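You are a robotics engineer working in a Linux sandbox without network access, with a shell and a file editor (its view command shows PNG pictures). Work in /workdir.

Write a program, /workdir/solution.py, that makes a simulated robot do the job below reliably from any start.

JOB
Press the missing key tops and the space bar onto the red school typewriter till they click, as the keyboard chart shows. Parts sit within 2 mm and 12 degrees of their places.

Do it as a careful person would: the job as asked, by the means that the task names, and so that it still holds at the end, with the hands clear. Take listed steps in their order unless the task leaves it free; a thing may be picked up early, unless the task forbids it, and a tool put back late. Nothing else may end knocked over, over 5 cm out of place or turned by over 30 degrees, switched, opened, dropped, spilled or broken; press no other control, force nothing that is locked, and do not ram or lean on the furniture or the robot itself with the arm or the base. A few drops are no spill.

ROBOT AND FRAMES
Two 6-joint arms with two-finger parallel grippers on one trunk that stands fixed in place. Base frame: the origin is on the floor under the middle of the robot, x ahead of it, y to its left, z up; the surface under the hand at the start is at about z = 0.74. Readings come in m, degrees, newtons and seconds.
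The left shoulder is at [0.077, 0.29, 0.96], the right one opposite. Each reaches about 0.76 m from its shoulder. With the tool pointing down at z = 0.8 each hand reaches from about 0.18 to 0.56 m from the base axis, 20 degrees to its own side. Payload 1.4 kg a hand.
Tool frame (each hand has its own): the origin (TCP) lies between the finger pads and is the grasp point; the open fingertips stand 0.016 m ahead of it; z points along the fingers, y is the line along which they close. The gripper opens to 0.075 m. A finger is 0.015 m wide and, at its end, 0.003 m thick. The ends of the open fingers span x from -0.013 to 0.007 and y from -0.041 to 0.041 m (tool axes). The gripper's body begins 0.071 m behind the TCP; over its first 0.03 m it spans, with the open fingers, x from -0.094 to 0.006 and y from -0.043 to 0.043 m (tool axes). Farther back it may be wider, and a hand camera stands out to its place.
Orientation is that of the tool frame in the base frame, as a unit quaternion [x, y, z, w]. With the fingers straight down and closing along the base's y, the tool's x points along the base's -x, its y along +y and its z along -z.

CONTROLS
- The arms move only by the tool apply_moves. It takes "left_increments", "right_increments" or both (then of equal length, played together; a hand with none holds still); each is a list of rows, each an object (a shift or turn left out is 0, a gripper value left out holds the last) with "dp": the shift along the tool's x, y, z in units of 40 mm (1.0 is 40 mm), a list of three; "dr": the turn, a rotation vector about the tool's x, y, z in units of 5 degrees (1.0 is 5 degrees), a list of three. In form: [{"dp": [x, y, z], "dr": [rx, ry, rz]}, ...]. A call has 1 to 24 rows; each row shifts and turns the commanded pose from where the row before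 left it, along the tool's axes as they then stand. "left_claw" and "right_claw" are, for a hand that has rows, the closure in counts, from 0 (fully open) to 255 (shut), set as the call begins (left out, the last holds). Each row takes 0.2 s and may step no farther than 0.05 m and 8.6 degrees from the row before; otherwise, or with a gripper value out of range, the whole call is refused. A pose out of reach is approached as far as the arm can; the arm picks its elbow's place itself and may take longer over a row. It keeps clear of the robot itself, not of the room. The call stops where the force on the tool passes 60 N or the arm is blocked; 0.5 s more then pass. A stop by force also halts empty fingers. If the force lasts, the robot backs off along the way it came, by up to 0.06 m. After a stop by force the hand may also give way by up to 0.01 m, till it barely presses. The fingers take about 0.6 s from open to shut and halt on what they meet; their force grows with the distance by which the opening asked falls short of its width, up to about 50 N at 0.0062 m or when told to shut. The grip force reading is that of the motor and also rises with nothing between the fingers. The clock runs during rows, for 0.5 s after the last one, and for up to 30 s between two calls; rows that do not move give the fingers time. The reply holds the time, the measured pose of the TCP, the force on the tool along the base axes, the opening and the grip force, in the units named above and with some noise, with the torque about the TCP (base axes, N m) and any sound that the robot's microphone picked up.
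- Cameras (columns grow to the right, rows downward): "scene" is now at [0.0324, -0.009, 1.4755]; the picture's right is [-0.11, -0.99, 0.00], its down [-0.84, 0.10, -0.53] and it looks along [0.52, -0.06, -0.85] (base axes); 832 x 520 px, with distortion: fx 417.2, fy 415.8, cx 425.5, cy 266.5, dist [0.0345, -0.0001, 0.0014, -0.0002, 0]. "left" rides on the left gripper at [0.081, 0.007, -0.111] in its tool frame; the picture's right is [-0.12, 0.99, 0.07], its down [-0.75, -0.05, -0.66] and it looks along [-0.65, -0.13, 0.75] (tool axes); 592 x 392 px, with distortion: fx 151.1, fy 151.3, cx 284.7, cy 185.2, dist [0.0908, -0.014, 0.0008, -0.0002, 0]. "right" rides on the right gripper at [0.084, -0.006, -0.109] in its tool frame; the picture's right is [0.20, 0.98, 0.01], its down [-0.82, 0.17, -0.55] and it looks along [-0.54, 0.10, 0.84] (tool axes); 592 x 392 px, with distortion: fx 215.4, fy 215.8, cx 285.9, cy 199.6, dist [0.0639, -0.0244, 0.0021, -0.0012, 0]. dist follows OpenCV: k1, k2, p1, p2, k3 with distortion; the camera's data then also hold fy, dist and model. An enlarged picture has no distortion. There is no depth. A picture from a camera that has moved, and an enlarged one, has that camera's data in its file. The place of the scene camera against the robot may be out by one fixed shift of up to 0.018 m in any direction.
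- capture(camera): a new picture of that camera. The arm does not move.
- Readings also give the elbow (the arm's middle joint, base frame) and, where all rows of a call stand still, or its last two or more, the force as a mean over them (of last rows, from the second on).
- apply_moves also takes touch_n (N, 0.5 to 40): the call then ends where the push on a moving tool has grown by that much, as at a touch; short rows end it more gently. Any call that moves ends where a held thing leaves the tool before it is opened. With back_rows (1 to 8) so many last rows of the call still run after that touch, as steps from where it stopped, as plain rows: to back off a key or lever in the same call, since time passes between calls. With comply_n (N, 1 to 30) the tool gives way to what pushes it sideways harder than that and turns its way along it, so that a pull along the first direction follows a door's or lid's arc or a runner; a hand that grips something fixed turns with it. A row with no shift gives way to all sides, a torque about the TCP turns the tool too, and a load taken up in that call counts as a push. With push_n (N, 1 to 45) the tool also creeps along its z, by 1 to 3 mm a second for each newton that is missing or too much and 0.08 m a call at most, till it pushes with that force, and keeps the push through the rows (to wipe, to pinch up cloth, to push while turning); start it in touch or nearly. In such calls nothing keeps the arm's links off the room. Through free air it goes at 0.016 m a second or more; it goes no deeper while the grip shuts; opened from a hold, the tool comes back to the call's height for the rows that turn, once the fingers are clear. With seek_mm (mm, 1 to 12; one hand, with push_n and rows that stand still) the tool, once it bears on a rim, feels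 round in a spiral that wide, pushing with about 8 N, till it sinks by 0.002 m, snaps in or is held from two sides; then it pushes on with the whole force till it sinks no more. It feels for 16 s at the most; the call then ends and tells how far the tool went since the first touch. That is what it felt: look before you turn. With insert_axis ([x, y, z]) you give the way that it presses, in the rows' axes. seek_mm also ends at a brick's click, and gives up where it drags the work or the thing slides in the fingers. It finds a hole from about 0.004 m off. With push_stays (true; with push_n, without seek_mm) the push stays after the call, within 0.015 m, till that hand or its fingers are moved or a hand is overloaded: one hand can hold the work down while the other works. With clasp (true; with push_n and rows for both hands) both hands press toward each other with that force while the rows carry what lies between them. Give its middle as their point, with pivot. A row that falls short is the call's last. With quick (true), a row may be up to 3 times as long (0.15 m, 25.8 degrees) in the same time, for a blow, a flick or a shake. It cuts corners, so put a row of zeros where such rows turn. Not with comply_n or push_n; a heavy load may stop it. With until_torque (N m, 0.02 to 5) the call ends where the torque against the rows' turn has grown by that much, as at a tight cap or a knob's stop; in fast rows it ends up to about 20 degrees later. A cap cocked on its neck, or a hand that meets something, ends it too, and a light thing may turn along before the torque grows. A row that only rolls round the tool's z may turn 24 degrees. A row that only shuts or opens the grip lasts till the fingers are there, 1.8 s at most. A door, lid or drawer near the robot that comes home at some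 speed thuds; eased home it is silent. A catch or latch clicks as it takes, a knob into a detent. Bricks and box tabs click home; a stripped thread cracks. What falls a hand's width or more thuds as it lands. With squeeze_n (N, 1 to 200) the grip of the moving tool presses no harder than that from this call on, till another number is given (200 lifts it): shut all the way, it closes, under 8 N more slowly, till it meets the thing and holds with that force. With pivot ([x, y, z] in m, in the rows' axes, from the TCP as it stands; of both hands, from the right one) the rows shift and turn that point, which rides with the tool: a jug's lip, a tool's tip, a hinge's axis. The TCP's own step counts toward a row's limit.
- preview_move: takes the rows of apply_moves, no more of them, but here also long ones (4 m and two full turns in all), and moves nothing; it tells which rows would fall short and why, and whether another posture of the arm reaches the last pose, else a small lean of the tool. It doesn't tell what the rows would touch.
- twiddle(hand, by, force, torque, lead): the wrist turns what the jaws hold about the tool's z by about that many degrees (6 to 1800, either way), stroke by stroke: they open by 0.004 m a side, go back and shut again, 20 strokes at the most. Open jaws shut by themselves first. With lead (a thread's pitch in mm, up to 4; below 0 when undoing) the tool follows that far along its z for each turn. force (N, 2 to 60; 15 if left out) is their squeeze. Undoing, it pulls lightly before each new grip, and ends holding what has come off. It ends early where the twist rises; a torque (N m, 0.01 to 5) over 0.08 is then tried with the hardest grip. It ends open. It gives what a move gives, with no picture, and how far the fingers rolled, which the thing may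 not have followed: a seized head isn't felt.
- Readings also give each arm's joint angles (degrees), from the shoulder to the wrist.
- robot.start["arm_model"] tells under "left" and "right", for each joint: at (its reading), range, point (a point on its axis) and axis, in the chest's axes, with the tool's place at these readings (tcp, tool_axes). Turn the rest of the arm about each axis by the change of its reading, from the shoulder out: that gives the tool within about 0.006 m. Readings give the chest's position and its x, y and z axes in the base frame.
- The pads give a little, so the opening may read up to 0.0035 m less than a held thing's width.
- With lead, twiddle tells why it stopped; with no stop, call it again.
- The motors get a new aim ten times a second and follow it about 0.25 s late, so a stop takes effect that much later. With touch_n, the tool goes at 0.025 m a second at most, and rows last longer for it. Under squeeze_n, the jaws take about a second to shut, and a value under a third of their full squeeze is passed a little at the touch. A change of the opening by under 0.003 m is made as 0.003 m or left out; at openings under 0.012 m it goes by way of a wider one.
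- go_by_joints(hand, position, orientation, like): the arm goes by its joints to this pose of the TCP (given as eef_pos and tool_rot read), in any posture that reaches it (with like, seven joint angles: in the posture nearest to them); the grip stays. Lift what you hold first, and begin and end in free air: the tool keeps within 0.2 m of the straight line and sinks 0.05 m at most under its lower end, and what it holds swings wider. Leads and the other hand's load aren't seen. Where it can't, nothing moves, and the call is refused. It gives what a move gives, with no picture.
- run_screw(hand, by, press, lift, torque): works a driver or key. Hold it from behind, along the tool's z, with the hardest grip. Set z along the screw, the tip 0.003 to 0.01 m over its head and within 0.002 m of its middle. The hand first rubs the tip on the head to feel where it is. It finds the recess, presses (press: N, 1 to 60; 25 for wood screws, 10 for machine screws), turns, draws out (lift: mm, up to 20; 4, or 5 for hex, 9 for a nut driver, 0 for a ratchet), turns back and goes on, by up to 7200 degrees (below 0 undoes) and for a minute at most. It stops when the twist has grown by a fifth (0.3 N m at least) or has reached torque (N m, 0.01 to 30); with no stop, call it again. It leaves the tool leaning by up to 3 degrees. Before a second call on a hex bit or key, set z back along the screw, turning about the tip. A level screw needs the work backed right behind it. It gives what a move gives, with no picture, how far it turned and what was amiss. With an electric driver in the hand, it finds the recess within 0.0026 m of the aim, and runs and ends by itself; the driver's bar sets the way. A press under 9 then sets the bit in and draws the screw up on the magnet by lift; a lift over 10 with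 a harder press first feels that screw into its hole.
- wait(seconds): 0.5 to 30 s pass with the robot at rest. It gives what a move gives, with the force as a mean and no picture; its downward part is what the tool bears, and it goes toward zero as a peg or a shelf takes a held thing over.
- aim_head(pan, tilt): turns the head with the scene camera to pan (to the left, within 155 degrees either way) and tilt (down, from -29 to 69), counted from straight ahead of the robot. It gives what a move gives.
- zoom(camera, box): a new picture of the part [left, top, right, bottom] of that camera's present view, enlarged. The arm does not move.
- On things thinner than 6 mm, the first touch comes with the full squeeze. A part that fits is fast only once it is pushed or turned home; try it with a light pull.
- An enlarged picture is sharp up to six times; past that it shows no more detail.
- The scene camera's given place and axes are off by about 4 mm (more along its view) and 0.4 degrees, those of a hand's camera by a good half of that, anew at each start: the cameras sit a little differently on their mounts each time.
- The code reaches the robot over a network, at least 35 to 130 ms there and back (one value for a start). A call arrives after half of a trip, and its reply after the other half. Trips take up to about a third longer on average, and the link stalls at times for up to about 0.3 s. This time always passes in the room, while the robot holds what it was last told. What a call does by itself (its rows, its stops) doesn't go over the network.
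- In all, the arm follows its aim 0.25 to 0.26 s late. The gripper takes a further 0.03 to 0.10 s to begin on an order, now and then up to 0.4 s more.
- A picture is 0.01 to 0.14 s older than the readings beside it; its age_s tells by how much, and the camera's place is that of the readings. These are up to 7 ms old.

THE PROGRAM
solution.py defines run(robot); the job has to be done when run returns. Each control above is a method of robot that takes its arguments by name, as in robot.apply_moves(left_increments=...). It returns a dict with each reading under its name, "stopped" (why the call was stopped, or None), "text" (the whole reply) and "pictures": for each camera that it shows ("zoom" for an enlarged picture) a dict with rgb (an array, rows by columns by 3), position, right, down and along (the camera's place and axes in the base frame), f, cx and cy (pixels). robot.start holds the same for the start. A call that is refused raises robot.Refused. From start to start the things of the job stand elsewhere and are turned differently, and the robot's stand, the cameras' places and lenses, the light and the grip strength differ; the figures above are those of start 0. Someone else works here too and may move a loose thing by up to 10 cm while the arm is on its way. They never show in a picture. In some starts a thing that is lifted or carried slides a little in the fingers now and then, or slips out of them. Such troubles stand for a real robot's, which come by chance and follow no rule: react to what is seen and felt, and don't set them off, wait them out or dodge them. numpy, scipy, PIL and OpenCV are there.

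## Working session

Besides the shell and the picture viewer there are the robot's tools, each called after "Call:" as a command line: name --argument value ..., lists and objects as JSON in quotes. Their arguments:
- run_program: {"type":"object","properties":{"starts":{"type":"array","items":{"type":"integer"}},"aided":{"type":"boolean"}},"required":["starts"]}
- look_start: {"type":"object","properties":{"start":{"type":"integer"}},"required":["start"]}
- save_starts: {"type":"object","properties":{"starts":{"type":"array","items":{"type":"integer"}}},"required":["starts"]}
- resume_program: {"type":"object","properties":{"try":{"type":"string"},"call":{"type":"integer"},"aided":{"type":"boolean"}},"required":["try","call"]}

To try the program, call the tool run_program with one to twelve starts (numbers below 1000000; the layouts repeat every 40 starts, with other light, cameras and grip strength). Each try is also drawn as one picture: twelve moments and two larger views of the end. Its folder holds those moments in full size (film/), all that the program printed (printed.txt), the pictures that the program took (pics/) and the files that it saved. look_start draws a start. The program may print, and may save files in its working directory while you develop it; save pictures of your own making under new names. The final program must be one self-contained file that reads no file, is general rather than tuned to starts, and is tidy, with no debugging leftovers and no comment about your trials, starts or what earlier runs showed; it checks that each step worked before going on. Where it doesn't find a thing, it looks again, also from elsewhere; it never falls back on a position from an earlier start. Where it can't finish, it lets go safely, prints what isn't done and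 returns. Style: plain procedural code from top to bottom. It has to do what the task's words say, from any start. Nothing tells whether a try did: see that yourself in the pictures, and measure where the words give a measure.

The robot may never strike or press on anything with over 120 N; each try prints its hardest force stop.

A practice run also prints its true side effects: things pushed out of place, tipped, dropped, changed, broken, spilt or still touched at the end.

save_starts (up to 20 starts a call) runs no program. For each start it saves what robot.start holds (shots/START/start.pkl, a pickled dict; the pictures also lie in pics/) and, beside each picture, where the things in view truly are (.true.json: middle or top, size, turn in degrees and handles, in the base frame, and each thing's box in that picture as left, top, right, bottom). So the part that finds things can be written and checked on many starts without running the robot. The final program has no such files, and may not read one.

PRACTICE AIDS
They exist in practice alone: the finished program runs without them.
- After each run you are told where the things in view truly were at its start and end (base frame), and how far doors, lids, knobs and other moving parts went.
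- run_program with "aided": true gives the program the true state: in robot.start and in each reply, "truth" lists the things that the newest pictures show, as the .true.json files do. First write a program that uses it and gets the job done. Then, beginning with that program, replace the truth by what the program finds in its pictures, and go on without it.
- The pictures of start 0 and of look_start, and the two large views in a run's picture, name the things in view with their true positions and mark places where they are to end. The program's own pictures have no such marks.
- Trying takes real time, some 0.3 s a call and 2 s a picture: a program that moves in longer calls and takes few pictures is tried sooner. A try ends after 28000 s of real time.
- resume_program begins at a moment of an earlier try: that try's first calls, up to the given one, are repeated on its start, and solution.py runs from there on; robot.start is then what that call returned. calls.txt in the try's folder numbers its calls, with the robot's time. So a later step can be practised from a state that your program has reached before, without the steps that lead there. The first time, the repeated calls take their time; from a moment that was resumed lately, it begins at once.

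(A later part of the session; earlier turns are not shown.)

```bash
cd /workdir && cat dev/p4.py dev/p6.py dev/p9.py
```

```text
# ---------------------------------------------------------------- choosing hands and grips

def grip_pose(quarter, lean, depth=4.3):
    """The tool in the frame of a part that it holds by the top, across its width or, at quarter +-90, its depth."""
    ahead = np.interp(lean, (0, 25), (-5, -2)) if depth else -2
    return turn(z=90 + quarter) @ shift(ahead, 0, -depth) @ attitude(0, lean) @ shift(*-np.array(FINGERTIP))


def grips_for(part):
    """(cost, grip). From the front the hand has to lean, for its fingers to clear the row of keys behind."""
    grips = [(8 + abs(lean - 10) / 3, grip_pose(quarter, lean)) for quarter in (90, -90) for lean in range(0, 36, 5)]
    if part.name == "space bar":
        return grips + [(cost + 18, shift(-32 * grip[1, 1]) @ grip) for cost, grip in grips]
    return grips + [(abs(lean - 28) * 0.8, grip_pose(0, lean)) for lean in range(24, 41, 4)]


def presses_for(part):
    """(cost, pose of the shut fingers). The wrist is soft: at a lean far from 13, a press shoves the typewriter away."""
    stances = list(product((90, -90), range(5, 36, 5))) + list(product((0,), range(24 if part.name in GLYPHS else 8, 41, 4)))
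    return [((lean - 13) ** 2 / 12 + abs(quarter) / 6, grip_pose(quarter, lean, 0)) for quarter, lean in stances]


def ease(job, hand, thing, place, grips, height=30):
    """How much room the arm has to work at a place, and so high above it, with a grip or an array of them."""
    poses = rigid(frame_of(job, thing, hand) @ place) @ grips
    margins = [reach_margin(hand, poses), reach_margin(hand, shift(z=height) @ poses), 8 + 3 * clearance(job, hand, poses)]
    return np.minimum(np.min(margins, axis=0), 35)


def best_hold(job, options, source, targets):
    """The hand and the grip, of (cost, grip) options, that best reach source and a target, each (thing, place)."""
    costs, grips = (np.array(column) for column in zip(*options))
    holds = []
    for hand, target in product(HANDS, targets):
        room = np.minimum(ease(job, hand, *source, grips), ease(job, hand, *target, grips))
        merit = room + 2 * np.minimum(room, 14) - costs + 3 * (hand == job.working)
        best = merit.argmax()
        holds.append(SimpleNamespace(room=room[best], merit=merit[best], hand=hand, grip=grips[best], target=target))
    return max(holds, key=lambda hold: hold.merit)


def seats_of(job, part):
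    return [(job.keyboard, part.seat @ turn(z=yaw)) for yaw in ((0, 180) if part.name == "space bar" else (0,))]


def at_seat(job, part):
    return part.on is job.keyboard and norm(part.place[:3, 3] - part.seat[:3, 3]) < 1


def parts_near(job, place, span):
    """The parts on the keyboard that sit on a stem, or within a span of it in its row."""
    return [part for part in parts_on(job, job.keyboard) if norm((part.place - place)[:2, 3] * (1, 3)) < span]


def direct_carry(job, part, source):
    return best_hold(job, grips_for(part), source, seats_of(job, part))


def plan_carry(job, part):
    """Straight to the part's seat if one hand can do that, else to a lone bare stem, for the other hand to go on."""
    source = part.on, part.place
    plans = [direct_carry(job, part, source)]
    if part.name in GLYPHS and plans[0].room < (3 if part.on is job.keyboard else 12):
        for other in job.parts:
            if other.name in list("ZXCVBNSDFGHJK") and other is not part and not parts_near(job, other.seat, 25):
                first = best_hold(job, grips_for(part), source, seats_of(job, other))
                second = direct_carry(job, part, first.target)
                first.room, first.merit = min(first.room, second.room), min(first.merit, second.merit) - 8
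                plans.append(first)
    return max(plans, key=lambda plan: plan.merit)
# ---------------------------------------------------------------- sliding things within reach

def bench_of(job):
    """A level frame midway between the racks, with x toward the right one."""
    right, left = sorted((rack.level[:3, 3] for rack in job.racks), key=lambda middle: middle[1])
    return shift(*(left + right) / 2) @ turn(z=bearing_of(right - left))


def intrusion(job, poses):
    """How deep the typewriter, at these poses, would be in the room of each rack, the chart and the table's edge."""
    bench = bench_of(job)
    rooms = [(rack.level, FOOTPRINT, (-100, 100, -100, rack.back + 22)) for rack in job.racks]
    rooms += [(bench, CARRIAGE_CORNERS, (130, 900, 220, 900)), (bench, FOOTPRINT, (-900, 900, -900, -125))]
    depths = []
    for frame, points, (left, right, front, back) in rooms:
        x, y, _ = np.moveaxis(carried(inv(frame) @ poses, points), -1, 0)
        depths.append(np.min([x - left, right - x, y - front, back - y], axis=0).max(axis=-1))
    return np.maximum(np.stack(depths, axis=-1), 0)


@lru_cache(maxsize=None)
def glides_of(*handle):
    """How the typewriter moves, step by step, if a point of it is drawn in each of many directions."""
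    lever = np.subtract(handle, WEIGHT_CENTRE)
    glides = []
    for angle in np.radians(np.arange(0, 360, 15)):
        x, y = 20 * np.cos(angle), 20 * np.sin(angle)
        yaw = np.degrees((lever[0] * y - lever[1] * x) / (lever @ lever + FEET_RADIUS ** 2))
        step = shift(x, y) @ shift(*handle) @ turn(z=yaw) @ inv(shift(*handle))
        glides.append([np.linalg.matrix_power(step, count) for count in range(11)])
    return np.array(glides)


def plan_strokes(job):
    """Search for a few strokes that bring the typewriter between the racks, facing the robot.

    Each stroke is (hand, handle, grip, glide).
    """
    def misfit(poses):
        off = inv(goal) @ poses
        return np.maximum(norm(off[..., :2, 3], axis=-1), 30) + 5 * np.maximum(abs(bearing_of(off[..., :3, 0])), 10)

    bench, start = bench_of(job), job.keyboard.level
    goal = bench @ shift(0, np.clip(540 - norm(bench[:2, 3]), 30, 110))
    goal[1, 3] = 0.75 * bench[1, 3]
    allowed = intrusion(job, start)
    waiting, done = {"start": (misfit(start), 0, start, [])}, {}
    while waiting and len(done) < 150:
        cell = min(waiting, key=lambda cell: waiting[cell][0])
        _, spent, pose, strokes = done[cell] = waiting.pop(cell)
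        if misfit(pose) < misfit(goal) + 5:
            return strokes
        for handle, grips in typewriter_handles():
            glides, holds = glides_of(*handle[:2, 3]), list(product(HANDS, grips))
            poses, counts = pose @ glides, np.arange(glides.shape[1])
            rooms = np.array([reach_margin(hand, poses @ handle @ grip) for hand, grip in holds])
            rooms = np.minimum.accumulate(np.minimum(rooms, 30), axis=-1)
            bumps = np.maximum.accumulate(np.maximum(intrusion(job, poses) - allowed, 0).sum(axis=-1), axis=-1)
            costs = spent + 12 + 8 * bumps + (30 - rooms.max(axis=0)) / 3 + counts / 2
            totals = costs + misfit(poses)
            for way, count in np.argwhere((rooms.max(axis=0) > 10) & (counts > 1) & (bumps < 20)):
                end = poses[way, count]
                cell = (*np.round(end[:2, 3] / 40), round(yaw_of(end) / 12))
                if cell not in done and totals[way, count] < waiting.get(cell, (np.inf,))[0]:
                    hand, grip = holds[rooms[:, way, count].argmax()]
                    stroke = hand, handle, grip, glides[way, 1:count + 1]
                    waiting[cell] = totals[way, count], costs[way, count], end, strokes + [stroke]
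    return min(done.values(), key=lambda entry: entry[0])[3]


def typewriter_handles():
    return [(shift(*FRONT_RIM), [grip_pose(quarter, lean, 12) for lean in (40, 30, 50, 20, 10) for quarter in (90, -90)])]


def drag(job, thing, hand, handle, grip, glide, squeeze):
    """Take a thing by a handle and slide it over the table through the poses of a glide."""
    make_room(job, hand)
    approach(job, hand, thing, handle, grip, 45, 25)
    for height in (35, 20, 8, 0, 0):
        move(job, hand, above(job, hand, thing, handle, grip, height), 5)
        look(job, hand, thing, handle[:3, 3], NEAR)
    before = apply(thing.level, thing.middle)
    note(job, " at handle", deviation(job, hand, thing, handle, grip)[:3, 3], job.now[hand + "_force"], *job.info)  #D
    play(job, hand, [{}] * 6, 0, squeeze_n=6)
    note(job, " handle", opening(job, hand), job.now[hand + "_force"])  #D
    held = 2 < opening(job, hand) < 20
    if held:
        start = tool_pose(job, hand)
        way = [start] + [thing.level @ step @ inv(thing.level) @ start for step in glide]
        follow(job, hand, [start] * 3 + [pose for pair in zip(way, way[1:]) for pose in line(*pair, 11)], 0, squeeze_n=squeeze)
        lag = inv(way[-1]) @ tool_pose(job, hand); note(job, " dragged", lag[:3, 3], turn_of(lag), opening(job, hand), job.now[hand + "_force"], job.now[hand + "_wrist_torque"])  #D
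        if not job.now["stopped"]:
            reached = tool_pose(job, hand)
            move(job, hand, reached @ inv(way[-1]) @ reached)
        note(job, " eased", opening(job, hand), job.now[hand + "_force"], job.now[hand + "_wrist_torque"])  #D
        remember(thing, hand, tool_pose(job, hand) @ inv(start) @ thing.seen[hand])
    play(job, hand, [{}] * 4, 25)
    lift(job, hand, thing, 50)
    if look(job, hand, thing) is None:
        overlook(job, hand, thing)
    note(job, " slid", thing.level[:3, 3], yaw_of(thing.level), *job.info, *[(t["centre"], t["yaw"]) for t in job.truth or [] if "typew" in t["name"]])  #D
    thing.slid = thing.slid + (apply(thing.level, thing.middle) - before) * [1, 1, 0]
    if not held:
        raise Setback("the fingers found no hold to slide it by")


def moved(thing, change):
    return SimpleNamespace(level=change @ thing.level, seen={hand: change @ pose for hand, pose in thing.seen.items()})


def plan_pull(job, room):
    """The shortest pull on its rack that lets the space bar be carried: zero if it needs none, None if none helps."""
    bar = job.parts[0]
    if not any(bar.on is rack for rack in job.racks):
        return np.zeros(3)
    for length, hand in product((0, 25, 35, 45, 60, 80, 100), HANDS):
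        way = length * unit((shoulder_of(hand) - bar.on.level[:3, 3]) * [1, 1, 0])
        if direct_carry(job, bar, (moved(bar.on, shift(*way)), bar.place)).room > room + 5 * (length > 0):
            return way
    return None


def awkwardness(job):
    """How many keys would have to change hands. A part that cannot be brought at all counts for two."""
    keys = [part for part in job.parts[1:] if part.on is not None and not at_seat(job, part)]
    relayed = [part for part in keys if direct_carry(job, part, (part.on, part.place)).room < 12]
    return len(relayed) + sum(plan_carry(job, part).room < 9 for part in relayed) + 2 * (plan_pull(job, 9) is None)


def slide_typewriter(job):
    """If the hands cannot work on the typewriter as it stands, turn it to the robot and draw it near."""
    for done in range(14):
        turned = abs(yaw_of(inv(bench_of(job)) @ job.keyboard.level)) > 35
        strokes = plan_strokes(job) if awkwardness(job) + turned > (done == 0) else []
        note(job, "STROKES", job.keyboard.level[:3, 3], yaw_of(job.keyboard.level), [(s[0], len(s[3]), round(yaw_of(s[3][-1]))) for s in strokes], awkwardness(job), time.process_time())  #D
        if not strokes:
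            return
        attempt(job, drag, job.keyboard, *strokes[0], 45)


def slide_rack(job, rack, way):
    """Slide a rack some way over the table, by the bare peg that best leads it."""
    ahead = unit(way @ rack.level[:3, :3])
    pegs = [shift(x, y, PEG_TOP) for x, y, _ in PEGS
            if all(norm(part.place[:2, 3] - (x, y)) > 25 for part in parts_on(job, rack))]
    if not pegs:
        raise Setback("its rack has no bare peg to slide it by")
    grips = [grip_pose(0, lean, 7) for lean in (20, 30, 40)]
    hand, peg, grip = max(product(HANDS, pegs, grips), key=lambda hold: (
        ease(job, hold[0], rack, *hold[1:]) + ease(job, hold[0], rack, shift(*norm(way) * ahead) @ hold[1], hold[2])
        + hold[1][:3, 3] @ ahead / 5 - abs(np.cross(hold[1][:3, 3], ahead)[2]) / 2))
    drag(job, rack, hand, peg, grip, [shift(*(norm(way) + 6) * ahead)], 15)


# ---------------------------------------------------------------- the job

def begin(robot):
    parts = [SimpleNamespace(name=name, size=PART_SIZES.get(name, KEY_SIZE), seat=shift(x + pitch * i, y, z),
                             on=None, place=None, clicked=False, pressed=False, tries=0, trouble="it was not found")
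             for names, x, pitch, y, z in MISSING_ROWS for i, name in enumerate(names)]
    job = SimpleNamespace(robot=robot, now=robot.start, parts=parts, keyboard=None, racks=[], size=0.97,
                          mounts={}, ratios={}, working=None, sounds=[])
    job.log = open("log.txt", "w"); job.dump = open("dump.pkl", "wb"); job.shots = 0  #D
    for hand in HANDS:
        picture = robot.start["pictures"][hand]
        eye = shift(*1000 * np.array(picture["position"]))
        axes = np.transpose([picture["right"], picture["down"], picture["along"]])
        eye[:3, :3] = Rotation.from_matrix(axes).as_matrix()
        job.mounts[hand] = inv(tool_pose(job, hand)) @ eye
    return job


def attempt(job, step, *arguments):
    """Run a step. If it doesn't work out, raise the hands off the work and return what went wrong."""
    try:
        step(job, *arguments)
        return None
    except (Setback, job.robot.Refused) as setback:
        note(job, "SETBACK", setback)  #D
        for hand in HANDS:
            if tool_pose(job, hand)[2, 3] < 870:
                move(job, hand, shift(z=35) @ tool_pose(job, hand), 5)
        return str(setback)


def advance(job, part):
    """Carry a part on toward its seat, or press it home if it is there."""
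    if part.name == "space bar" and np.any(plan_pull(job, 7)):
        slide_rack(job, part.on, plan_pull(job, 7))
    source = part.on, part.place
    hold = best_hold(job, presses_for(part), source, [source]) if at_seat(job, part) else plan_carry(job, part)
    note(job, "PRESS" if at_seat(job, part) else "PART", part.name, hold.hand, hold.room, yaw_of(hold.grip) - 90, np.degrees(np.arcsin(-hold.grip[2, 0])), hold.target[1][:2, 3], time.process_time())  #D
    if hold.room < 3:
        raise Setback("it is out of reach")
    make_room(job, hold.hand)
    if hold.hand not in job.keyboard.seen:
        overlook(job, hold.hand, job.keyboard)
    elif at_seat(job, part):
        press_home(job, hold.hand, part, hold.grip)
    elif any(other is not part for other in parts_near(job, hold.target[1], 5)):
        raise Setback("its stem is taken")
    else:
        grip = pick(job, hold.hand, part, hold.grip)
        for target in (hold.target, hold.target, source, source):
            if part.on == hold.hand:
                part.trouble = attempt(job, set_down, hold.hand, part, grip, *target) or part.trouble


def urgency(job, part):
    """First a part that is on its way, a key whose peg is needed as a handle, the bar, and keys that change hands."""
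    if part.on is job.keyboard:
        return 4
    if part.on is job.parts[0].on and np.allclose(part.place[:3, 3], PEGS[7]) and np.any(plan_pull(job, 7)):
        return 3
    if part.name == "space bar":
        return 2
    return int(direct_carry(job, part, (part.on, part.place)).room < 12)


def fit_parts(job, tries):
    while not any(part.on in list(HANDS) for part in job.parts):
        if sum(part.pressed for part in job.parts) >= LIMIT: break  #D
        waiting = [part for part in job.parts if part.on is not None and not part.pressed and part.tries < tries]
        if not waiting:
            return
        part = max(waiting, key=lambda part: urgency(job, part))
        part.tries += 1
        part.trouble = attempt(job, advance, part) or part.trouble


def run(robot):
    cv2.setNumThreads(1)
    job = begin(robot)
    for _ in range(3):
        trouble = attempt(job, survey) or attempt(job, calibrate_both)
        if not trouble:
            break
    if not trouble:
        slide_typewriter(job)
        fit_parts(job, 8)
        for rack, _ in product(job.racks, range(3)):
            if norm(rack.slid) > 35:
                attempt(job, slide_rack, rack, -rack.slid)
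    for hand in HANDS:
        attempt(job, park, hand)
    for part in job.parts:
        if not part.pressed:
            print(f"Not fitted: {part.name} ({trouble or part.trouble})")
```

```bash
cd /workdir && cat dev/p1.py dev/p3.py
```

```text
# ---------------------------------------------------------------- measuring in pictures

def chroma(rgb):
    rgb = np.float32(rgb)
    return rgb @ np.float32([[1, 0.5], [-1, 0.5], [0, -1]]) / (rgb.sum(axis=-1, keepdims=True) + 30)


def colour_of(name):
    return next((colour for legends, colour in COLOURS.items() if name in legends), IVORY)


def make_view(picture, eye):
    """Prepare a picture taken from the camera pose eye. White glare does not show in its colour layer."""
    rgb = picture["rgb"].astype(np.float32)
    red, green, blue = cv2.split(rgb)
    lens = np.array([[picture["f"], 0, picture["cx"]], [0, picture["f"], picture["cy"]], [0, 0, 1]])
    colour = cv2.max(cv2.max(red, green), blue) - 0.9 * cv2.min(cv2.min(red, green), blue)
    return SimpleNamespace(eye=eye[:3, 3], matrix=lens @ inv(eye)[:3], focal=picture["f"], rgb=rgb,
                           grey=green, colour=colour, warmth=(red - blue) / (red + blue + 10))


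def inside(view, pixels):
    rows, columns = view.grey.shape
    return ((pixels > 0) & (pixels < [columns - 1, rows - 1])).all(axis=-1)


def rectify(layer, matrix, columns, rows, step):
    """Resample the plane z = 0 of a frame, so many steps to either side of its origin."""
    grid = np.array([[step, 0, -columns * step], [0, step, -rows * step], [0, 0, 1]])
    return cv2.warpPerspective(layer, matrix[:, [0, 1, 3]] @ grid, (2 * columns + 1, 2 * rows + 1),
                               flags=cv2.INTER_LINEAR | cv2.WARP_INVERSE_MAP, borderMode=cv2.BORDER_REPLICATE)


@lru_cache(maxsize=None)
def template(letters, field, step, size=1.0):
    """Draw letters, given as (glyph, x), dark on a light field."""
    fine = 7
    shape = 2 * np.round(np.array(field) / step).astype(int) + 1
    sheet = np.full(shape[::-1] * fine, 255, np.uint8)
    for glyph, x in letters:
        rings = [np.array([corner.split(",") for corner in ring.split()], float) for ring in GLYPHS[glyph].split("|")]
        rings = [(ring * size / 10 + [x, 0]) * fine / step + (shape * fine - 1) / 2 for ring in rings]
        cv2.fillPoly(sheet, [np.round(ring).astype(np.int32) for ring in rings], 0)
    sheet = cv2.resize(sheet.astype(np.float32), None, fx=1 / fine, fy=1 / fine, interpolation=cv2.INTER_AREA)
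    return cv2.GaussianBlur(sheet, (0, 0), 0.6)


def match_glyph(view, pose, glyph, radius):
    """Seek a glyph near its expected pose. Returns the correlation and its offset in its own plane."""
    step = 0.5 if radius > 5 else 0.25
    field = GLYPH_FIELDS.get(glyph, (4.6, 4.6))
    matrix, spare = view.matrix @ pose, int(radius / step)
    best = 0.0, np.zeros(3)
    if matrix[2, 3] < 20:
        return best
    around = project(matrix, np.dstack([*np.mgrid[-4:5, -4:5][::-1] * step, np.zeros((9, 9))]))
    blur = np.exp(-((around - around[4, 4]) ** 2).sum(axis=2) / 1.3)
    wanted = cv2.filter2D(template(((glyph, 0),), field, step), -1, blur / blur.sum(), borderType=cv2.BORDER_REPLICATE)
    for layer in (view.grey, view.colour):
        patch = rectify(layer, matrix, wanted.shape[1] // 2 + spare, wanted.shape[0] // 2 + spare, step)
        scores = cv2.matchTemplate(patch - patch.mean(), wanted, cv2.TM_CCOEFF_NORMED)
        _, score, _, (x, y) = cv2.minMaxLoc(scores)
        if score > best[0] + 0.03 and 0 < x < 2 * spare and 0 < y < 2 * spare:
            fractions = [(a - c) / min(2 * (a - 2 * b + c), -1e-9)
                         for a, b, c in (scores[y, x - 1:x + 2], scores[y - 1:y + 2, x])]
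            offset = np.append((np.array([x, y]) + fractions - spare) * step, 0)
            corners = offset + [(u * field[0], v * field[1], 0) for u, v in product((-1, 1), repeat=2)]
            if inside(view, project(matrix, corners)).all():
                best = score, offset
    return best


def glyph_clues(view, pose, marks, radius):
    """A clue is a point of a model, the pixel where it shows, and the directions in which that counts."""
    clues = []
    for glyph, place in marks:
        score, offset = match_glyph(view, pose @ place, glyph, radius)
        if score > 0.72:
            clues.append((place[:3, 3], project(view.matrix @ pose @ place, offset), np.eye(2)))
    return clues


def outline_clues(view, pose, corners, layer, contrast, radius, spacing):
    """Clues along the silhouette of a convex body, which is brighter in the layer than what is round it."""
    matrix = view.matrix @ pose
    pixels = project(matrix, corners)
    hull = cv2.convexHull(pixels.astype(np.float32), returnPoints=False).ravel()
    smooth = cv2.GaussianBlur(layer, (0, 0), 1.2)
    clues = []
    for a, b in zip(hull, np.roll(hull, -1)):
        count = int(round(norm(corners[b] - corners[a]) / spacing))
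        if count == 0 or min(apply(matrix, corners[[a, b]])[:, 2]) < 5:
            continue
        along = unit(pixels[b] - pixels[a])
        outward = np.array([along[1], -along[0]])
        for share in (np.arange(count) + 0.5) / count:
            point = corners[a] + share * (corners[b] - corners[a])
            span = int(min(radius * view.focal / apply(matrix, point)[2], 60)) + 3
            line = project(matrix, point) + np.outer(np.arange(-span, span + 1), outward)
            line = line[inside(view, line)]
            if len(line) < span + 4:
                continue
            band = (line + np.outer([-2, 0, 2], along)[:, None]).astype(np.float32)
            profile = cv2.remap(smooth, band, None, cv2.INTER_LINEAR, borderMode=cv2.BORDER_REPLICATE).mean(axis=0)
            fall = profile[:-4] - profile[4:]
            k = int(fall.argmax())
            if fall[k] > contrast and 0 < k < len(fall) - 1:
                fraction = (fall[k - 1] - fall[k + 1]) / min(2 * (fall[k - 1] - 2 * fall[k] + fall[k + 1]), -1e-9)
                clues.append((point, line[k + 2] + fraction * outward, 0.5 * np.outer(outward, outward)))
    return clues


def fit_pose(view, pose, clues, centre, tolerances, leeway=(30, 30, 30, 6, 6, 6)):
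    """Fit a pose to clues, of which some are false.

    Returns the pose, which clues agree with it, and how uncertain the model's point centre remains.
    """
    if not clues:
        return pose, np.zeros(0, bool), np.inf
    points, pixels, senses = (np.array(column) for column in zip(*clues))
    prior = np.diag((0.3 / np.array(leeway)) ** 2)
    total = np.zeros(6)
    for tolerance in np.repeat(tolerances, 3):
        matrix = view.matrix @ pose
        shown = project(matrix, points)
        errors = (senses @ (shown - pixels)[..., None])[..., 0]
        slopes = senses @ (matrix[:2, :3] - shown[..., None] * matrix[2, :3]) / apply(matrix, points)[:, 2:, None]
        slopes = np.concatenate([slopes, np.radians(np.cross((points - centre)[:, None], slopes))], axis=2)
        weights = 1 / (1 + (norm(errors, axis=1) / tolerance) ** 2) ** 2
        normal = np.einsum("n,nij,nik->jk", weights, slopes, slopes) + prior * tolerance ** 2
        change = -np.linalg.solve(normal, np.einsum("n,nij,ni->j", weights, slopes, errors)
                                  + prior @ total * tolerance ** 2)
        total += change
        pose = pose @ shift(*(centre + change[:3])) @ turn(*change[3:]) @ shift(*-centre)
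    return pose, weights > 0.25, 0.15 * np.sqrt(np.trace(inv(normal)[:3, :3]))


def board_corners(back):
    return np.array(list(product((-BOARD_SIDE, BOARD_SIDE), (BOARD_FRONT, back), (BOARD_TOP, BOARD_BOTTOM))))


def locate(view, pose, marks, centre, radii, back=None, back_hidden=False):
    """Refine the pose of the keyboard, or of a rack whose board ends at back. None if it isn't there."""
    expected = apply(pose, centre)
    for radius in radii:
        clues = glyph_clues(view, pose, marks, radius)
        glyphs = len(clues)
        if back:
            edges = outline_clues(view, pose, board_corners(back), view.warmth, 0.1, radius, 7)
            clues += [clue for clue in edges if clue[0][2] > BOARD_TOP - 1 and (clue[0][1] < 60 or not back_hidden)]
        pose, agree, doubt = fit_pose(view, pose, clues, centre, np.geomspace(1.5 * radius, max(0.7, radius / 8), 4))
    locate.info = (int(agree[:glyphs].sum()), glyphs, int(agree[glyphs:].sum()), len(agree) - glyphs, round(float(doubt), 2))  #D
    letters, edges = agree[:glyphs].sum(), agree[glyphs:].sum()
    enough = letters + edges / 5 >= 7 and (letters >= 3 or norm(apply(pose, centre) - expected) < min(radii[0], 25))
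    return pose if enough and agree.mean() > 0.55 and doubt < 1.5 and pose[2, 2] > 0.95 * norm(pose[:3, 2]) else None


def spot(view, layer, wanted, plane, step, extent):
    """Search a level plane for a pattern that is turned any way. Returns the best correlation and its pose."""
    count = int(extent / step)
    layer = cv2.GaussianBlur(layer, (0, 0), 0.4 * step * view.focal / norm(plane[:3, 3] - view.eye))
    found = []
    for yaw in np.arange(0, 360, 250 / wanted.shape[1]):
        patch = rectify(layer, view.matrix @ plane @ turn(z=yaw), count, count, step)
        patch[::2, ::2] += layer.std() / 4
        _, score, _, corner = cv2.minMaxLoc(cv2.matchTemplate(patch, wanted, cv2.TM_CCOEFF_NORMED))
        x, y = (np.array(corner) + np.array(wanted.shape[1::-1]) // 2 - count) * step
        found.append((score, plane @ turn(z=yaw) @ shift(x, y)))
    return max(found, key=lambda item: item[0])


def spot_keyboard(view, aim, size):
    """A first guess of the keyboard's pose, from the colours of its two full rows and the housing behind them."""
    middle, step = np.array([-4, -53, 58]), 3
    sheet = np.full((17, 61, 3), RED)
    for legends, x, pitch, y, _ in FITTED_ROWS[:2]:
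        for i, name in enumerate(legends[:10]):
            column, row = np.round(([x + pitch * i, y] - middle[:2]) / step).astype(int) + [30, 8]
            sheet[max(row - 3, 0):row + 4, max(column - 3, 0):] = colour_of(name)
    score, pose = spot(view, chroma(view.rgb), chroma(sheet), shift(*aim[:2], 800) @ scaled(size), step, 270)
    spot.score = score  #D
    return pose @ shift(*-middle) if score > 0.62 else None


def spot_rack(view, aim, size):
    """A first guess of a rack's pose, from its label."""
    wanted = template(tuple(LABEL), (31, 4.5), 1.0, LABEL_SIZE)
    score, pose = spot(view, view.grey, wanted, shift(*aim[:2], 752) @ scaled(size), 1.0, 170)
    spot.score = score  #D
    return pose @ shift(0, -LABEL_Y, -LABEL_Z) if score > 0.58 else None


def keyboard_marks():
    return [(glyph, shift(x + pitch * i, y, z))
            for legends, x, pitch, y, z in FITTED_ROWS for i, glyph in enumerate(legends)]


def label_marks():
    return [(glyph, shift(x, LABEL_Y, LABEL_Z) @ scaled(LABEL_SIZE)) for glyph, x in LABEL]


# ---------------------------------------------------------------- finding the things

def note(job, *words):  #D
    job.log.write("%6.1f %s\n" % (job.now["clock"], " ".join(str(np.round(w, 2)) if isinstance(w, (float, np.ndarray)) else str(w) for w in words))); job.log.flush()  #D
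def snap(job, hand, point, sharpness):
    """An enlarged picture of a point, with so many pixels to the millimetre there."""
    lens = job.robot.start["pictures"][hand]
    eye = tool_pose(job, hand) @ job.mounts[hand]
    x, y, depth = apply(inv(eye), point)
    depth = max(depth, 40)
    whole = np.array(lens["rgb"].shape[1::-1])
    half = whole / 2 / np.clip(sharpness * depth / lens["f"], 1.1, 6)
    middle = np.clip(np.array([x, y]) / depth * lens["f"] + [lens["cx"], lens["cy"]], half, whole - half)
    box = np.round([*(middle - half), *(middle + half)]).astype(int).tolist()
    reply = job.robot.zoom(camera=hand, box=box)
    job.sounds.append(str(reply.get("heard") or ""))
    job.shots += 1; job.truth = reply.get("truth"); pickle.dump(dict(n=job.shots, hand=hand, eye=eye, tool=tool_pose(job, hand), size=job.size, truth=job.truth), job.dump); job.dump.flush()  #D
    reply.get("heard") and note(job, "  ! heard", reply["heard"])  #D
    return make_view(reply["pictures"]["zoom"], eye)


def frame_of(job, thing, hand):
    """The pose of a thing, scaled to its size. Each arm reads its own pose a little off, so each has its own."""
    return thing.seen.get(hand, thing.level) @ scaled(job.size)


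def remember(thing, hand, pose):
    pose = rigid(pose)
    if hand in thing.seen and norm(pose[:3, 3] - thing.seen[hand][:3, 3]) > 25:
        thing.seen.clear()
    thing.seen[hand] = pose
    thing.level = shift(*apply(pose, thing.middle)) @ turn(z=yaw_of(pose)) @ shift(*-thing.middle)


def parts_on(job, thing):
    return [part for part in job.parts if part.on is thing]


def locate_thing(job, view, thing, pose, centre, searches):
    parts = parts_on(job, thing)
    marks = thing.marks + [(part.name, part.place) for part in parts if part.name in GLYPHS]
    hidden = thing.unread or any(part.name == "space bar" for part in parts)
    for radii in searches:
        found = locate(view, pose, marks, centre, radii, thing.back, hidden)
        if found is not None:
            return found
    return None


def look(job, hand, thing, centre=None, radii=FAR, zoom=1.0):
    """Measure a thing's pose anew, most exactly at the point centre of it. Returns the view, or None."""
    centre = thing.middle if centre is None else centre
    pose = frame_of(job, thing, hand)
    view = snap(job, hand, apply(pose, 0.6 * centre + 0.4 * thing.middle), zoom * thing.sharpness)
    pose = locate_thing(job, view, thing, pose, centre, (NEAR, FAR) if radii is NEAR else (FAR, WIDE))
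    pickle.dump(dict(n=job.shots, prior=frame_of(job, thing, hand), pose=pose, centre=centre, back=thing.back, parts=[(p.name, p.place) for p in parts_on(job, thing)]), job.dump)  #D
    job.info = ("#%d" % job.shots, locate.info, None if pose is None else (apply(inv(frame_of(job, thing, hand)) @ pose, centre) - centre).round(1).tolist())  #D
    if pose is None:
        note(job, "  LOST", *job.info)  #D
        return None
    remember(thing, hand, pose)
    return view


def new_keyboard():
    return SimpleNamespace(spot=spot_keyboard, marks=keyboard_marks(), middle=np.array([5.0, -65.0, 57.0]),
                           back=None, unread=False, sharpness=3.0, seen={}, level=None, slid=np.zeros(3))


def new_rack():
    return SimpleNamespace(spot=spot_rack, marks=label_marks(), middle=np.array([0.0, -10.0, -8.0]),
                           back=BOARD_BACKS[0], unread=True, sharpness=2.1, seen={}, level=None, slid=np.zeros(3))


def recognise(job, hand, view, aim, thing):
    """Search a view round the point aim for a thing, and confirm it by a closer look."""
    pose = thing.spot(view, aim, job.size)
    note(job, "spot #%d" % job.shots, thing.spot.__name__, spot.score)  #D
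    if pose is not None:
        view = snap(job, hand, apply(pose, thing.middle), 0.75 * thing.sharpness)
        pose = locate_thing(job, view, thing, pose, thing.middle, (FAR, WIDE))
    if pose is not None:
        remember(thing, hand, pose)
        note(job, "found #%d" % job.shots, locate.info, thing.level[:3, 3], yaw_of(thing.level))  #D
    return pose is not None


def overlook(job, hand, thing):
    """Look at a thing from well above, where the fingers hide nothing of it."""
    middle = apply(frame_of(job, thing, hand), thing.middle)
    bearing = bearing_of(middle - shoulder_of(hand))
    swing, lean = np.mgrid[-45:46:15, 0:50:5].reshape(2, -1)
    poses = shift(*middle) @ attitude(bearing + swing, lean) @ shift(20, 0, -200)
    facing = np.cos(np.radians(bearing + swing - yaw_of(thing.level) - 90))
    room = np.minimum(reach_margin(hand, poses), 30) + np.minimum(clearance(job, hand, poses), 60)
    make_room(job, hand)
    travel(job, hand, poses[np.argmax(room + 5 * facing - abs(lean - 20) / 5)])
    view = look(job, hand, thing, zoom=0.75)
    if view is None and recognise(job, hand, snap(job, hand, middle, 1.2), middle, thing):
        view = look(job, hand, thing, zoom=0.75)
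    if view is None:
        raise Setback("lost from sight")
    note(job, " overlook", hand, *job.info)  #D
    return view


def read_rack(job, hand, rack, sights):
    """Read which part sits on which peg, and which way round. Glare may hide a letter in one of the sights."""
    keys = [part for part in job.parts if part.name in GLYPHS and (part.on is None or part.on is rack)]
    keys.sort(key=lambda part: HANDS[hand] * part.seat[0, 3])
    scores = np.max([[[[match_glyph(view, pose @ shift(*peg) @ turn(z=yaw), part.name, 4)[0] - yaw / 3000 - i / 1e4
                        for yaw in (0, 180)] for peg in PEGS] for i, part in enumerate(keys)]
                     for view, pose in sights], axis=0)
    for part in keys:
        part.on = None
    for i, k in zip(*linear_sum_assignment(-np.maximum(scores.max(axis=2), 0.7))):
        if scores[i, k].max() > 0.78:
            keys[i].on, keys[i].place = rack, shift(*PEGS[k]) @ turn(z=180 * scores[i, k].argmax())
        scores[i, k].max() < 0.88 and note(job, "  peg", k, keys[i].name, scores[i, k])  #D
    rack.unread = False


def find_bar(job, hand, rack, view):
    """The rack that holds the space bar has the longer board."""
    edges = outline_clues(view, frame_of(job, rack, hand), board_corners(BOARD_BACKS[1]), view.warmth, 0.1, 1.5, 4)
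    note(job, "  bar", sum(78 < clue[0][1] for clue in edges))  #D
    if sum(clue[0][1] > 78 for clue in edges) >= 4:
        rack.back = BOARD_BACKS[1]
        job.parts[0].on, job.parts[0].place = rack, shift(*BAR_PEGS)


def survey(job):
    """Look over the table from above, from more and more places, till the keyboard and both racks are found."""
    outlooks = [(320, 260, -10, 2), (420, 150, -25, 12), (300, 400, 25, 5), (520, 80, -25, 20), (200, 470, 60, 0)]
    for (x, y, heading, lean), hand in product(outlooks, HANDS):
        if job.keyboard and len(job.racks) == 2:
            return
        side = HANDS[hand]
        make_room(job, hand)
        travel(job, hand, shift(x, side * y, 985) @ attitude(side * heading, lean), width=0)
        for ahead, aside in ((10, 40), (170, 50), (170, -200), (310, -170), (20, -190), (-80, 30)):
            aim = apply(shift(x, side * y, 770) @ turn(z=side * heading), (ahead, side * aside, 0))
            wants_rack = len(job.racks) < 2 and all(norm(rack.level[:3, 3] - aim) > 320 for rack in job.racks)
            wants_keyboard = job.keyboard is None and (abs(aim[1]) < 200 or x != outlooks[0][0])
            if not (wants_rack or wants_keyboard):
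                continue
            view = snap(job, hand, aim, 1.7)
            keyboard, rack = new_keyboard(), new_rack()
            if wants_keyboard and recognise(job, hand, view, aim, keyboard):
                job.keyboard = keyboard
            if wants_rack and recognise(job, hand, view, aim, rack):
                if all(norm(rack.level[:3, 3] - other.level[:3, 3]) > 140 for other in job.racks):
                    job.racks.append(rack)
            if job.keyboard and len(job.racks) == 2:
                return
    raise Setback("the typewriter and its two racks were not all found")


def calibrate(job, hand):
    """Learn where the fingertips are as the camera sees things: sight them, then touch a rack's board with them."""
    rack = max(job.racks, key=lambda rack: HANDS[hand] * rack.level[1, 3])
    stances = product([np.array([x, y, BOARD_TOP]) for y in (15, -25) for x in (-23.8, 23.8)],
                      [attitude(90, lean) @ shift(*-np.array(FINGERTIP)) for lean in (15, 25, 8, 35)])
    lane, tips = max(stances, key=lambda stance: ease(job, hand, rack, shift(*stance[0]), stance[1], 75))
    sights = [(overlook(job, hand, rack), frame_of(job, rack, hand))]
    find_bar(job, hand, rack, sights[0][0])
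    face = shift(*FINGERTIP) @ turn(y=90) @ turn(z=-90)
    matches = []
    for height in (75, 40, 12):
        read_rack(job, hand, rack, sights)
        sights.append((approach(job, hand, rack, shift(*lane), tips, height, width=0), frame_of(job, rack, hand)))
        pose = tool_pose(job, hand) @ face
        matches.append(match_glyph(snap(job, hand, pose[:3, 3], 8), pose, "fingertips", 12))
        note(job, "sight #%d" % job.shots, *matches[-1])  #D
    score, offset = max(matches, key=lambda match: match[0])
    if score < 0.8:
        raise Setback("the fingertips were not seen")
    ray, offset = unit(FINGERTIP - job.mounts[hand][:3, 3]), face[:3, :3] @ offset
    job.mounts[hand] = shift(*ray * (ray @ offset) - offset) @ job.mounts[hand]
    ray, lowest = apply(inv(job.mounts[hand]), FINGERTIP), np.inf
    for _ in range(6):
        move(job, hand, shift(z=-30) @ tool_pose(job, hand), 2, touch_n=4)
        look_closely(job, hand, rack, shift(*lane))
        camera = inv(frame_of(job, rack, hand)) @ tool_pose(job, hand) @ job.mounts[hand]
        sunk, lowest = lowest - apply(camera, ray)[2], apply(camera, ray)[2]
        note(job, "touch", lowest - BOARD_TOP, job.now[hand + "_force"], *job.info)  #D
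        if sunk < 0.7:
            break
    ratio = (camera[2, 3] - BOARD_TOP) / (camera[2, 3] - lowest)
    note(job, "ratio", "%.4f" % ratio, "gives %.4f" % (job.size / ratio))  #D
    job.mounts[hand] = job.mounts[hand] @ shift(*ray * (1 - ratio))
    move(job, hand, shift(z=60) @ tool_pose(job, hand), 20)
    return ratio


def calibrate_both(job):
    """What both cameras misjudge alike is the size of the things."""
    for hand in HANDS:
        if hand not in job.ratios:
            job.ratios[hand] = calibrate(job, hand)
    ratio = np.mean(list(job.ratios.values()))
    job.size /= ratio
    for hand, mount in job.mounts.items():
        job.mounts[hand] = mount @ shift(*apply(inv(mount), FINGERTIP) * (1 - 1 / ratio))
    note(job, "size %.4f" % job.size)  #D
```

```bash
cd /workdir && cat dev/p5.py dev/tp.py dev/t13.py dev/sm.py dev/lg.sh; ls
```

```text
# ---------------------------------------------------------------- picking and pressing

def above(job, hand, thing, place, grip, height):
    return rigid(frame_of(job, thing, hand) @ place) @ shift(z=height) @ grip


def deviation(job, hand, thing, place, grip):
    """The pose, relative to a place, of a part held with this grip."""
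    return inv(rigid(frame_of(job, thing, hand) @ place)) @ tool_pose(job, hand) @ inv(grip)


def lift(job, hand, thing, height, stride=7, **options):
    move(job, hand, shift(*height * unit(frame_of(job, thing, hand)[:3, 2])) @ tool_pose(job, hand), stride, **options)


def approach(job, hand, thing, place, grip, height, width=None):
    """Travel to a height above a place on a thing, and look at it from there."""
    if hand not in thing.seen:
        overlook(job, hand, thing)
    for _ in range(4):
        travel(job, hand, above(job, hand, thing, place, grip, height), width)
        view = look(job, hand, thing, place[:3, 3])
        view and note(job, " approach", height, *job.info)  #D
        if view is None:
            overlook(job, hand, thing)
        elif norm(deviation(job, hand, thing, place, grip)[:2, 3]) < 25:
            return view
    raise Setback("lost from sight")


def look_closely(job, hand, thing, place):
    view = look(job, hand, thing, place[:3, 3], NEAR)
    if view is None:
        raise Setback("lost from sight")
    return view


def align(job, hand, thing, place, grip, height, tolerance, width=None):
    """Correct by looking till a part held with this grip would be straight above a place.

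    Each correction comes in from the same side, so that the joints' friction and play stay the same.
    """
    for attempt in range(8):
        goal = above(job, hand, thing, place, grip, height)
        aside = unit(np.cross([0, 0, 1], goal[:3, 3] - shoulder_of(hand)))
        detour = shift(*2.5 * aside + [0, 0, 5]) @ goal
        follow(job, hand, line(tool_pose(job, hand), detour, 10) + [detour] + line(detour, goal, 3), width)
        view = look_closely(job, hand, thing, place)
        off = shift(z=-height) @ deviation(job, hand, thing, place, grip)
        note(job, " align", height, off[:3, 3], turn_of(off), *job.info, "m1 a%d" % attempt)  #D
        if (abs(np.append(off[:3, 3], turn_of(off))) < np.array(tolerance) * (1 + attempt / 8)).all():
            return view
        if off[2, 3] > 2 and job.now[hand + "_force"][2] > 9:
            note(job, " blocked", job.now[hand + "_force"])  #D
            break
    raise Setback("the hand could not be brought to its place")


def width_in(job, part, grip):
    return job.size * abs(grip[:2, 1]) @ part.size[:2]


def pick(job, hand, part, grip):
    """Take a part from where it sits. Returns the tool's pose in the part's frame."""
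    thing, place, width = part.on, part.place, width_in(job, part, grip)
    spare = 7 if thing is job.keyboard else 11
    view = approach(job, hand, thing, place, grip, 35, width + spare)
    if part.name in GLYPHS:
        score, offset = match_glyph(view, frame_of(job, thing, hand) @ place, part.name, 4)
        note(job, " on peg", score, offset)  #D
        if score < 0.62:
            part.on = None
            raise Setback("it is no longer in its place")
    align(job, hand, thing, place, grip, 9, (spare / 4.4, spare / 4.4, 3, 3, 3, 3))
    align(job, hand, thing, place, grip, 0, (0.8, 0.8, 0.6, 2, 2, 2))
    play(job, hand, [{}] * 6, 0, squeeze_n=6)
    if abs(opening(job, hand) - width) > 1.2 or look(job, hand, thing, place[:3, 3], NEAR) is None:
        note(job, " opening", opening(job, hand))  #D
        play(job, hand, [{}] * 4, width + spare)
        raise Setback("the fingers did not close on it")
    part.on = hand
    held = inv(tool_pose(job, hand)) @ rigid(frame_of(job, thing, hand) @ place)
    note(job, " gripped", opening(job, hand), width, job.now[hand + "_grip_force"], held[:3, 3], turn_of(held @ grip), *job.info)  #D
    squared = turn(y=turn_of(held @ grip)[1]) @ inv(grip)
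    squared[:3, 3] = held[:3, 3] * [1, 0, 1]
    lift(job, hand, thing, 35, 5, width=0, squeeze_n=12 if part.name in GLYPHS else 20)
    return inv(squared)


def check_hold(job, hand, part, grip):
    """Make sure that a part is still held. Returns the grip, corrected by how far the part has slid up or down."""
    if opening(job, hand) < width_in(job, part, grip) - 2.2:
        note(job, " opening", opening(job, hand))  #D
        part.on = None
        raise Setback("it slipped from the fingers")
    pose = tool_pose(job, hand) @ inv(grip) @ scaled(job.size)
    view = snap(job, hand, pose[:3, 3], 8 if part.name in GLYPHS else 3)
    pickle.dump(dict(n=job.shots, held=pose, name=part.name), job.dump)  #D
    score, offset = match_glyph(view, pose, part.name, 9) if part.name in GLYPHS else (0, np.zeros(3))
    note(job, " held #%d" % job.shots, opening(job, hand), job.now[hand + "_grip_force"], score, offset)  #D
    if score < 0.55 or abs(offset @ grip[:3, 1]) > 1.5:
        return grip
    eye = (grip @ job.mounts[hand])[:3, 3]
    return shift(z=eye[2] * (norm(eye[:2]) / norm((eye - offset)[:2]) - 1)) @ grip


def listen(job, part):
    """A snap tells that a part went home. After a pop, it and its neighbours have to be pressed again."""
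    heard = " ".join(job.sounds)
    job.sounds.clear()
    if "pop" in heard:
        for other in parts_near(job, part.place, 70):
            other.clicked = other.pressed = False
    elif "snap" in heard and at_seat(job, part):
        part.clicked = True


def release(job, hand):
    """Open the fingers a little, but not so far that they would wedge between neighbouring keys and pull them off."""
    wanted = opening(job, hand) + 4.5
    play(job, hand, [{}] * 4, wanted)
    if opening(job, hand) < wanted - 1.6:
        note(job, " wedged", wanted, opening(job, hand), job.now[hand + "_grip_force"])  #D
        play(job, hand, [{}] * 4, opening(job, hand) - 0.3)
    note(job, " released", job.now[hand + "_force"], opening(job, hand), job.now[hand + "_grip_force"])  #D


def set_down(job, hand, part, grip, thing, place):
    """Lower a held part till its stem is in the socket, and let it go there.

    The camera cannot tell how the part has shifted along the line of sight, so that is where the hand feels for the stem.
    """
    tolerance = (0.7, 0.7, 1.2, 2, 2, 2) if part.name in GLYPHS else (0.7, 0.7, 1.2, 2, 0.7, 0.5)
    aim, deep = (2.2, 3.2) if part.name in GLYPHS else (0.6, 2.3)
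    job.sounds.clear()
    approach(job, hand, thing, place, grip, 45)
    grip = check_hold(job, hand, part, grip)
    align(job, hand, thing, place, grip, 16, (2.5, 2.5, 3, 3, 3, 3))
    sight = unit((grip @ job.mounts[hand])[:3, 3])
    for slide in (0, 0, 1.5, -1.5, 3, -3):
        align(job, hand, thing, place, shift(*slide * sight) @ grip, 8.5, tolerance)
        grip = check_hold(job, hand, part, grip)
        trial = shift(*slide * sight) @ grip
        for _ in range(2):
            move(job, hand, above(job, hand, thing, place, trial, aim), 2)
            look_closely(job, hand, thing, place)
            off = deviation(job, hand, thing, place, trial)
            note(job, " lower", slide, off[:3, 3], turn_of(off), job.now[hand + "_force"], *job.info)  #D
            if off[2, 3] < deep:
                release(job, hand)
                part.on, part.place = thing, place
                lift(job, hand, thing, 22, 4)
                listen(job, part)
                return
        lift(job, hand, thing, 9)
    raise Setback("its socket did not find the stem")


def press_home(job, hand, part, tips):
    """Press a part that sits on its stem with the shut fingertips, harder and harder, till it clicks."""
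    keyboard = job.keyboard
    view = approach(job, hand, keyboard, part.place, tips, 22, width=0)
    if part.name in GLYPHS:
        score, offset = match_glyph(view, frame_of(job, keyboard, hand) @ part.place, part.name, 4)
        note(job, " sits #%d" % job.shots, score, offset)  #D
        if score < 0.62:
            part.on = None
            raise Setback("it fell off its stem")
    for force in (20, 30, 40):
        align(job, hand, keyboard, part.place, tips, 6, (1.5, 1.5, 3, 4, 4, 4))
        down = -unit(frame_of(job, keyboard, hand)[:3, 2]) @ tool_pose(job, hand)[:3, :3]
        play(job, hand, [{"dp": (down * force / 320).tolist()}] * 16, touch_n=force)
        seen = look(job, hand, keyboard, part.place[:3, 3], NEAR)
        height = deviation(job, hand, keyboard, part.place, tips)[2, 3]
        off = deviation(job, hand, keyboard, part.place, tips); note(job, " pushed", off[:3, 3], turn_of(off), job.now[hand + "_force"], force, *job.info)  #D
        lift(job, hand, keyboard, 30 + force / 2, 10)
        listen(job, part)
        part.pressed = part.clicked or bool(seen and force == 40 and -2 < height < 0.4)
        if part.pressed:
            break
        if seen and height > 3:
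            part.place = part.place @ shift(z=height)
            raise Setback("it lies on top of its stem")
    view = look(job, hand, keyboard, part.place[:3, 3], NEAR)  #D
    note(job, " SEATED", part.name.split()[-1], part.clicked, *(match_glyph(view, frame_of(job, keyboard, hand) @ part.place, part.name, 5) if part.name in GLYPHS and view else (1,)), *job.info)  #D
    if not part.pressed:
        raise Setback("it did not click")


import sys,time
from reach import layout
from core import *
def mkjob(s):
    sc,W,R=layout(s);parts=[SimpleNamespace(name=name, size=PART_SIZES.get(name, KEY_SIZE), seat=shift(x + pitch * i, y, z),on=None, place=None, clicked=False) for names, x, pitch, y, z in MISSING_ROWS for i, name in enumerate(names)]
    job=SimpleNamespace(parts=parts,size=sc,keyboard=new_keyboard(),racks=[],working=None);W[:3,3]*=1000;job.keyboard.level=W
    for h,names in (('right','B X SHIFT C J F M A H'),('left','S N K L SHIFT G V D Z')):
        r=new_rack();r.level=R[h].copy();r.level[:3,3]*=1000;job.racks.append(r)
        for n,peg in zip(names.split(),PEGS):
            p=next(p for p in parts if p.name==n and p.on is None);p.on,p.place=r,shift(*peg)
    job.racks[0].back=BOARD_BACKS[1];parts[0].on,parts[0].place=job.racks[0],shift(*BAR_PEGS)
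    return job
if __name__=='__main__':
  for s in map(int,sys.argv[1:]):
    job=mkjob(s);t=time.time();P=job.keyboard.level;out=[];a0=awkwardness(job)
    for done in range(8):
        turned = abs(yaw_of(inv(bench_of(job)) @ job.keyboard.level)) > 35
        st = plan_strokes(job) if awkwardness(job) + turned > (done == 0) else []
        if not st: break
        h,hd,g,gl=st[0];I=intrusion(job,P@gl).max(0);P=P@gl[-1];job.keyboard.level=P
        out.append('%s%d q%d l%d n%d>(%d,%d,%d) i%d'%(h[0],hd[0,3],round(yaw_of(g)-90),round(np.degrees(np.arcsin(-g[2,0]))),len(gl),*P[:2,3],yaw_of(P)+90,I.max()))
    if a0:print(s,a0,*out,[(p.name,round(c.room)) for p in job.parts for c in [direct_carry(job,p,(p.on,p.place))] if c.room<12],plan_pull(job,7),'%.0fs'%(time.time()-t))
from tp import *
def desc(job):
    cs=[(p.name,best_carry(job,p,(p.on,p.place),seats_of(job,p))) for p in job.parts]
    lean=lambda c:np.degrees(np.arcsin(-c.grip[2,0]))
    return 'hi%d side%d '%(sum(lean(c)>33 for n,c in cs[1:]),sum(abs(yaw_of(c.grip)-90)%360>5 for n,c in cs[1:]))+' '.join('%s%d'%(n[:2],c.room) for n,c in cs if c.room<14)
for s in range(40):
    try: job=mkjob(s)
    except Exception as e: print(s,'?');continue
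    bench=bench_of(job);P=job.keyboard.level;out='%2d b%3d,%3d P%3d,%4d,%4d | %-40s'%(s,*bench[:2,3],*P[:2,3],yaw_of(P)+90,desc(job)[:40])
    for d,lo in ((540,30),(490,10)):
        goal = bench @ shift(0, np.clip(d - norm(bench[:2, 3]), lo, 110));goal[1, 3] = np.clip(goal[1, 3], -30, 10)
        job.keyboard.level=goal;out+=' | %d %-22s'%(goal[0,3],desc(job)[:22])
    print(out)
import sys,re,glob
for run in sys.argv[1:]:
  for d in sorted(glob.glob('/workdir/runs/%s/log.txt'%run)):
    t=open(d).read();print('==',d.split('/')[-2],*re.findall(r'\d size (\S+)\n',t));ok=0
    for b in re.split(r'\n(?= *[\d.]+ PART)',t)[1:]:
        m=re.match(r' *([\d.]+) PART (space bar|\S+) (\S)\S+ (\S+) (\S+) (\S+)',b)
        snd=re.findall(r"heard'?:? '?([a-z, ]+)",b);sb=re.findall(r'SETBACK (.*)',b);se=re.findall(r'SEATED \S+ (\S+) (\S+)',b)
        low=re.findall(r'lower (\S+) \[ *(\S+) +(\S+) +(\S+?) *\]',b);pu=re.findall(r'pushed (\[.*?\])',b)
        if se and se[0][0]=='True' and float(se[0][1])>.7 and snd==['snap'] and len(low)<=2 and len(pu)==1: ok+=1;continue
        if 'approach' not in b and not sb: print(' ',m[2],'unreach',m[4],end=';');continue
        ns=re.findall(r'#(\d+)',b) or ['?']
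        print('  %s %s %s q%.0f l%.0f #%s-%s'%(m[1],m[2],m[3],float(m[5]),float(m[6]),ns[0],ns[-1]),'grip',*re.findall(r'gripped (\S+ \S+)',b),*re.findall(r'opening (\S+)',b),'held',*re.findall(r'held (#\d+ \S+)',b)[:1],'low',*['%s:%.1f'%(x[0],float(x[3])) for x in low],'push',len(pu),','.join(snd),*sb,*[x[1] for x in se])
    print('  ok',ok)
#!/bin/bash
awk -v a=$2 -v b=$3 '$1+0>=a && $1+0<=b' /workdir/runs/$1/log.txt | sed -E "s/ +/ /g; s/\[ /[/g; s/ \]/]/g; s/'stopped': //; s/stopped in row [0-9]+ \([a-z]+ hand\)://; s/the (left|right) tool went since the first touch/went/" | cut -c1-${4:-150}
__pycache__
dev
mos.py
pics
runs
shots
show.py
solution.py
start0
tmp
```

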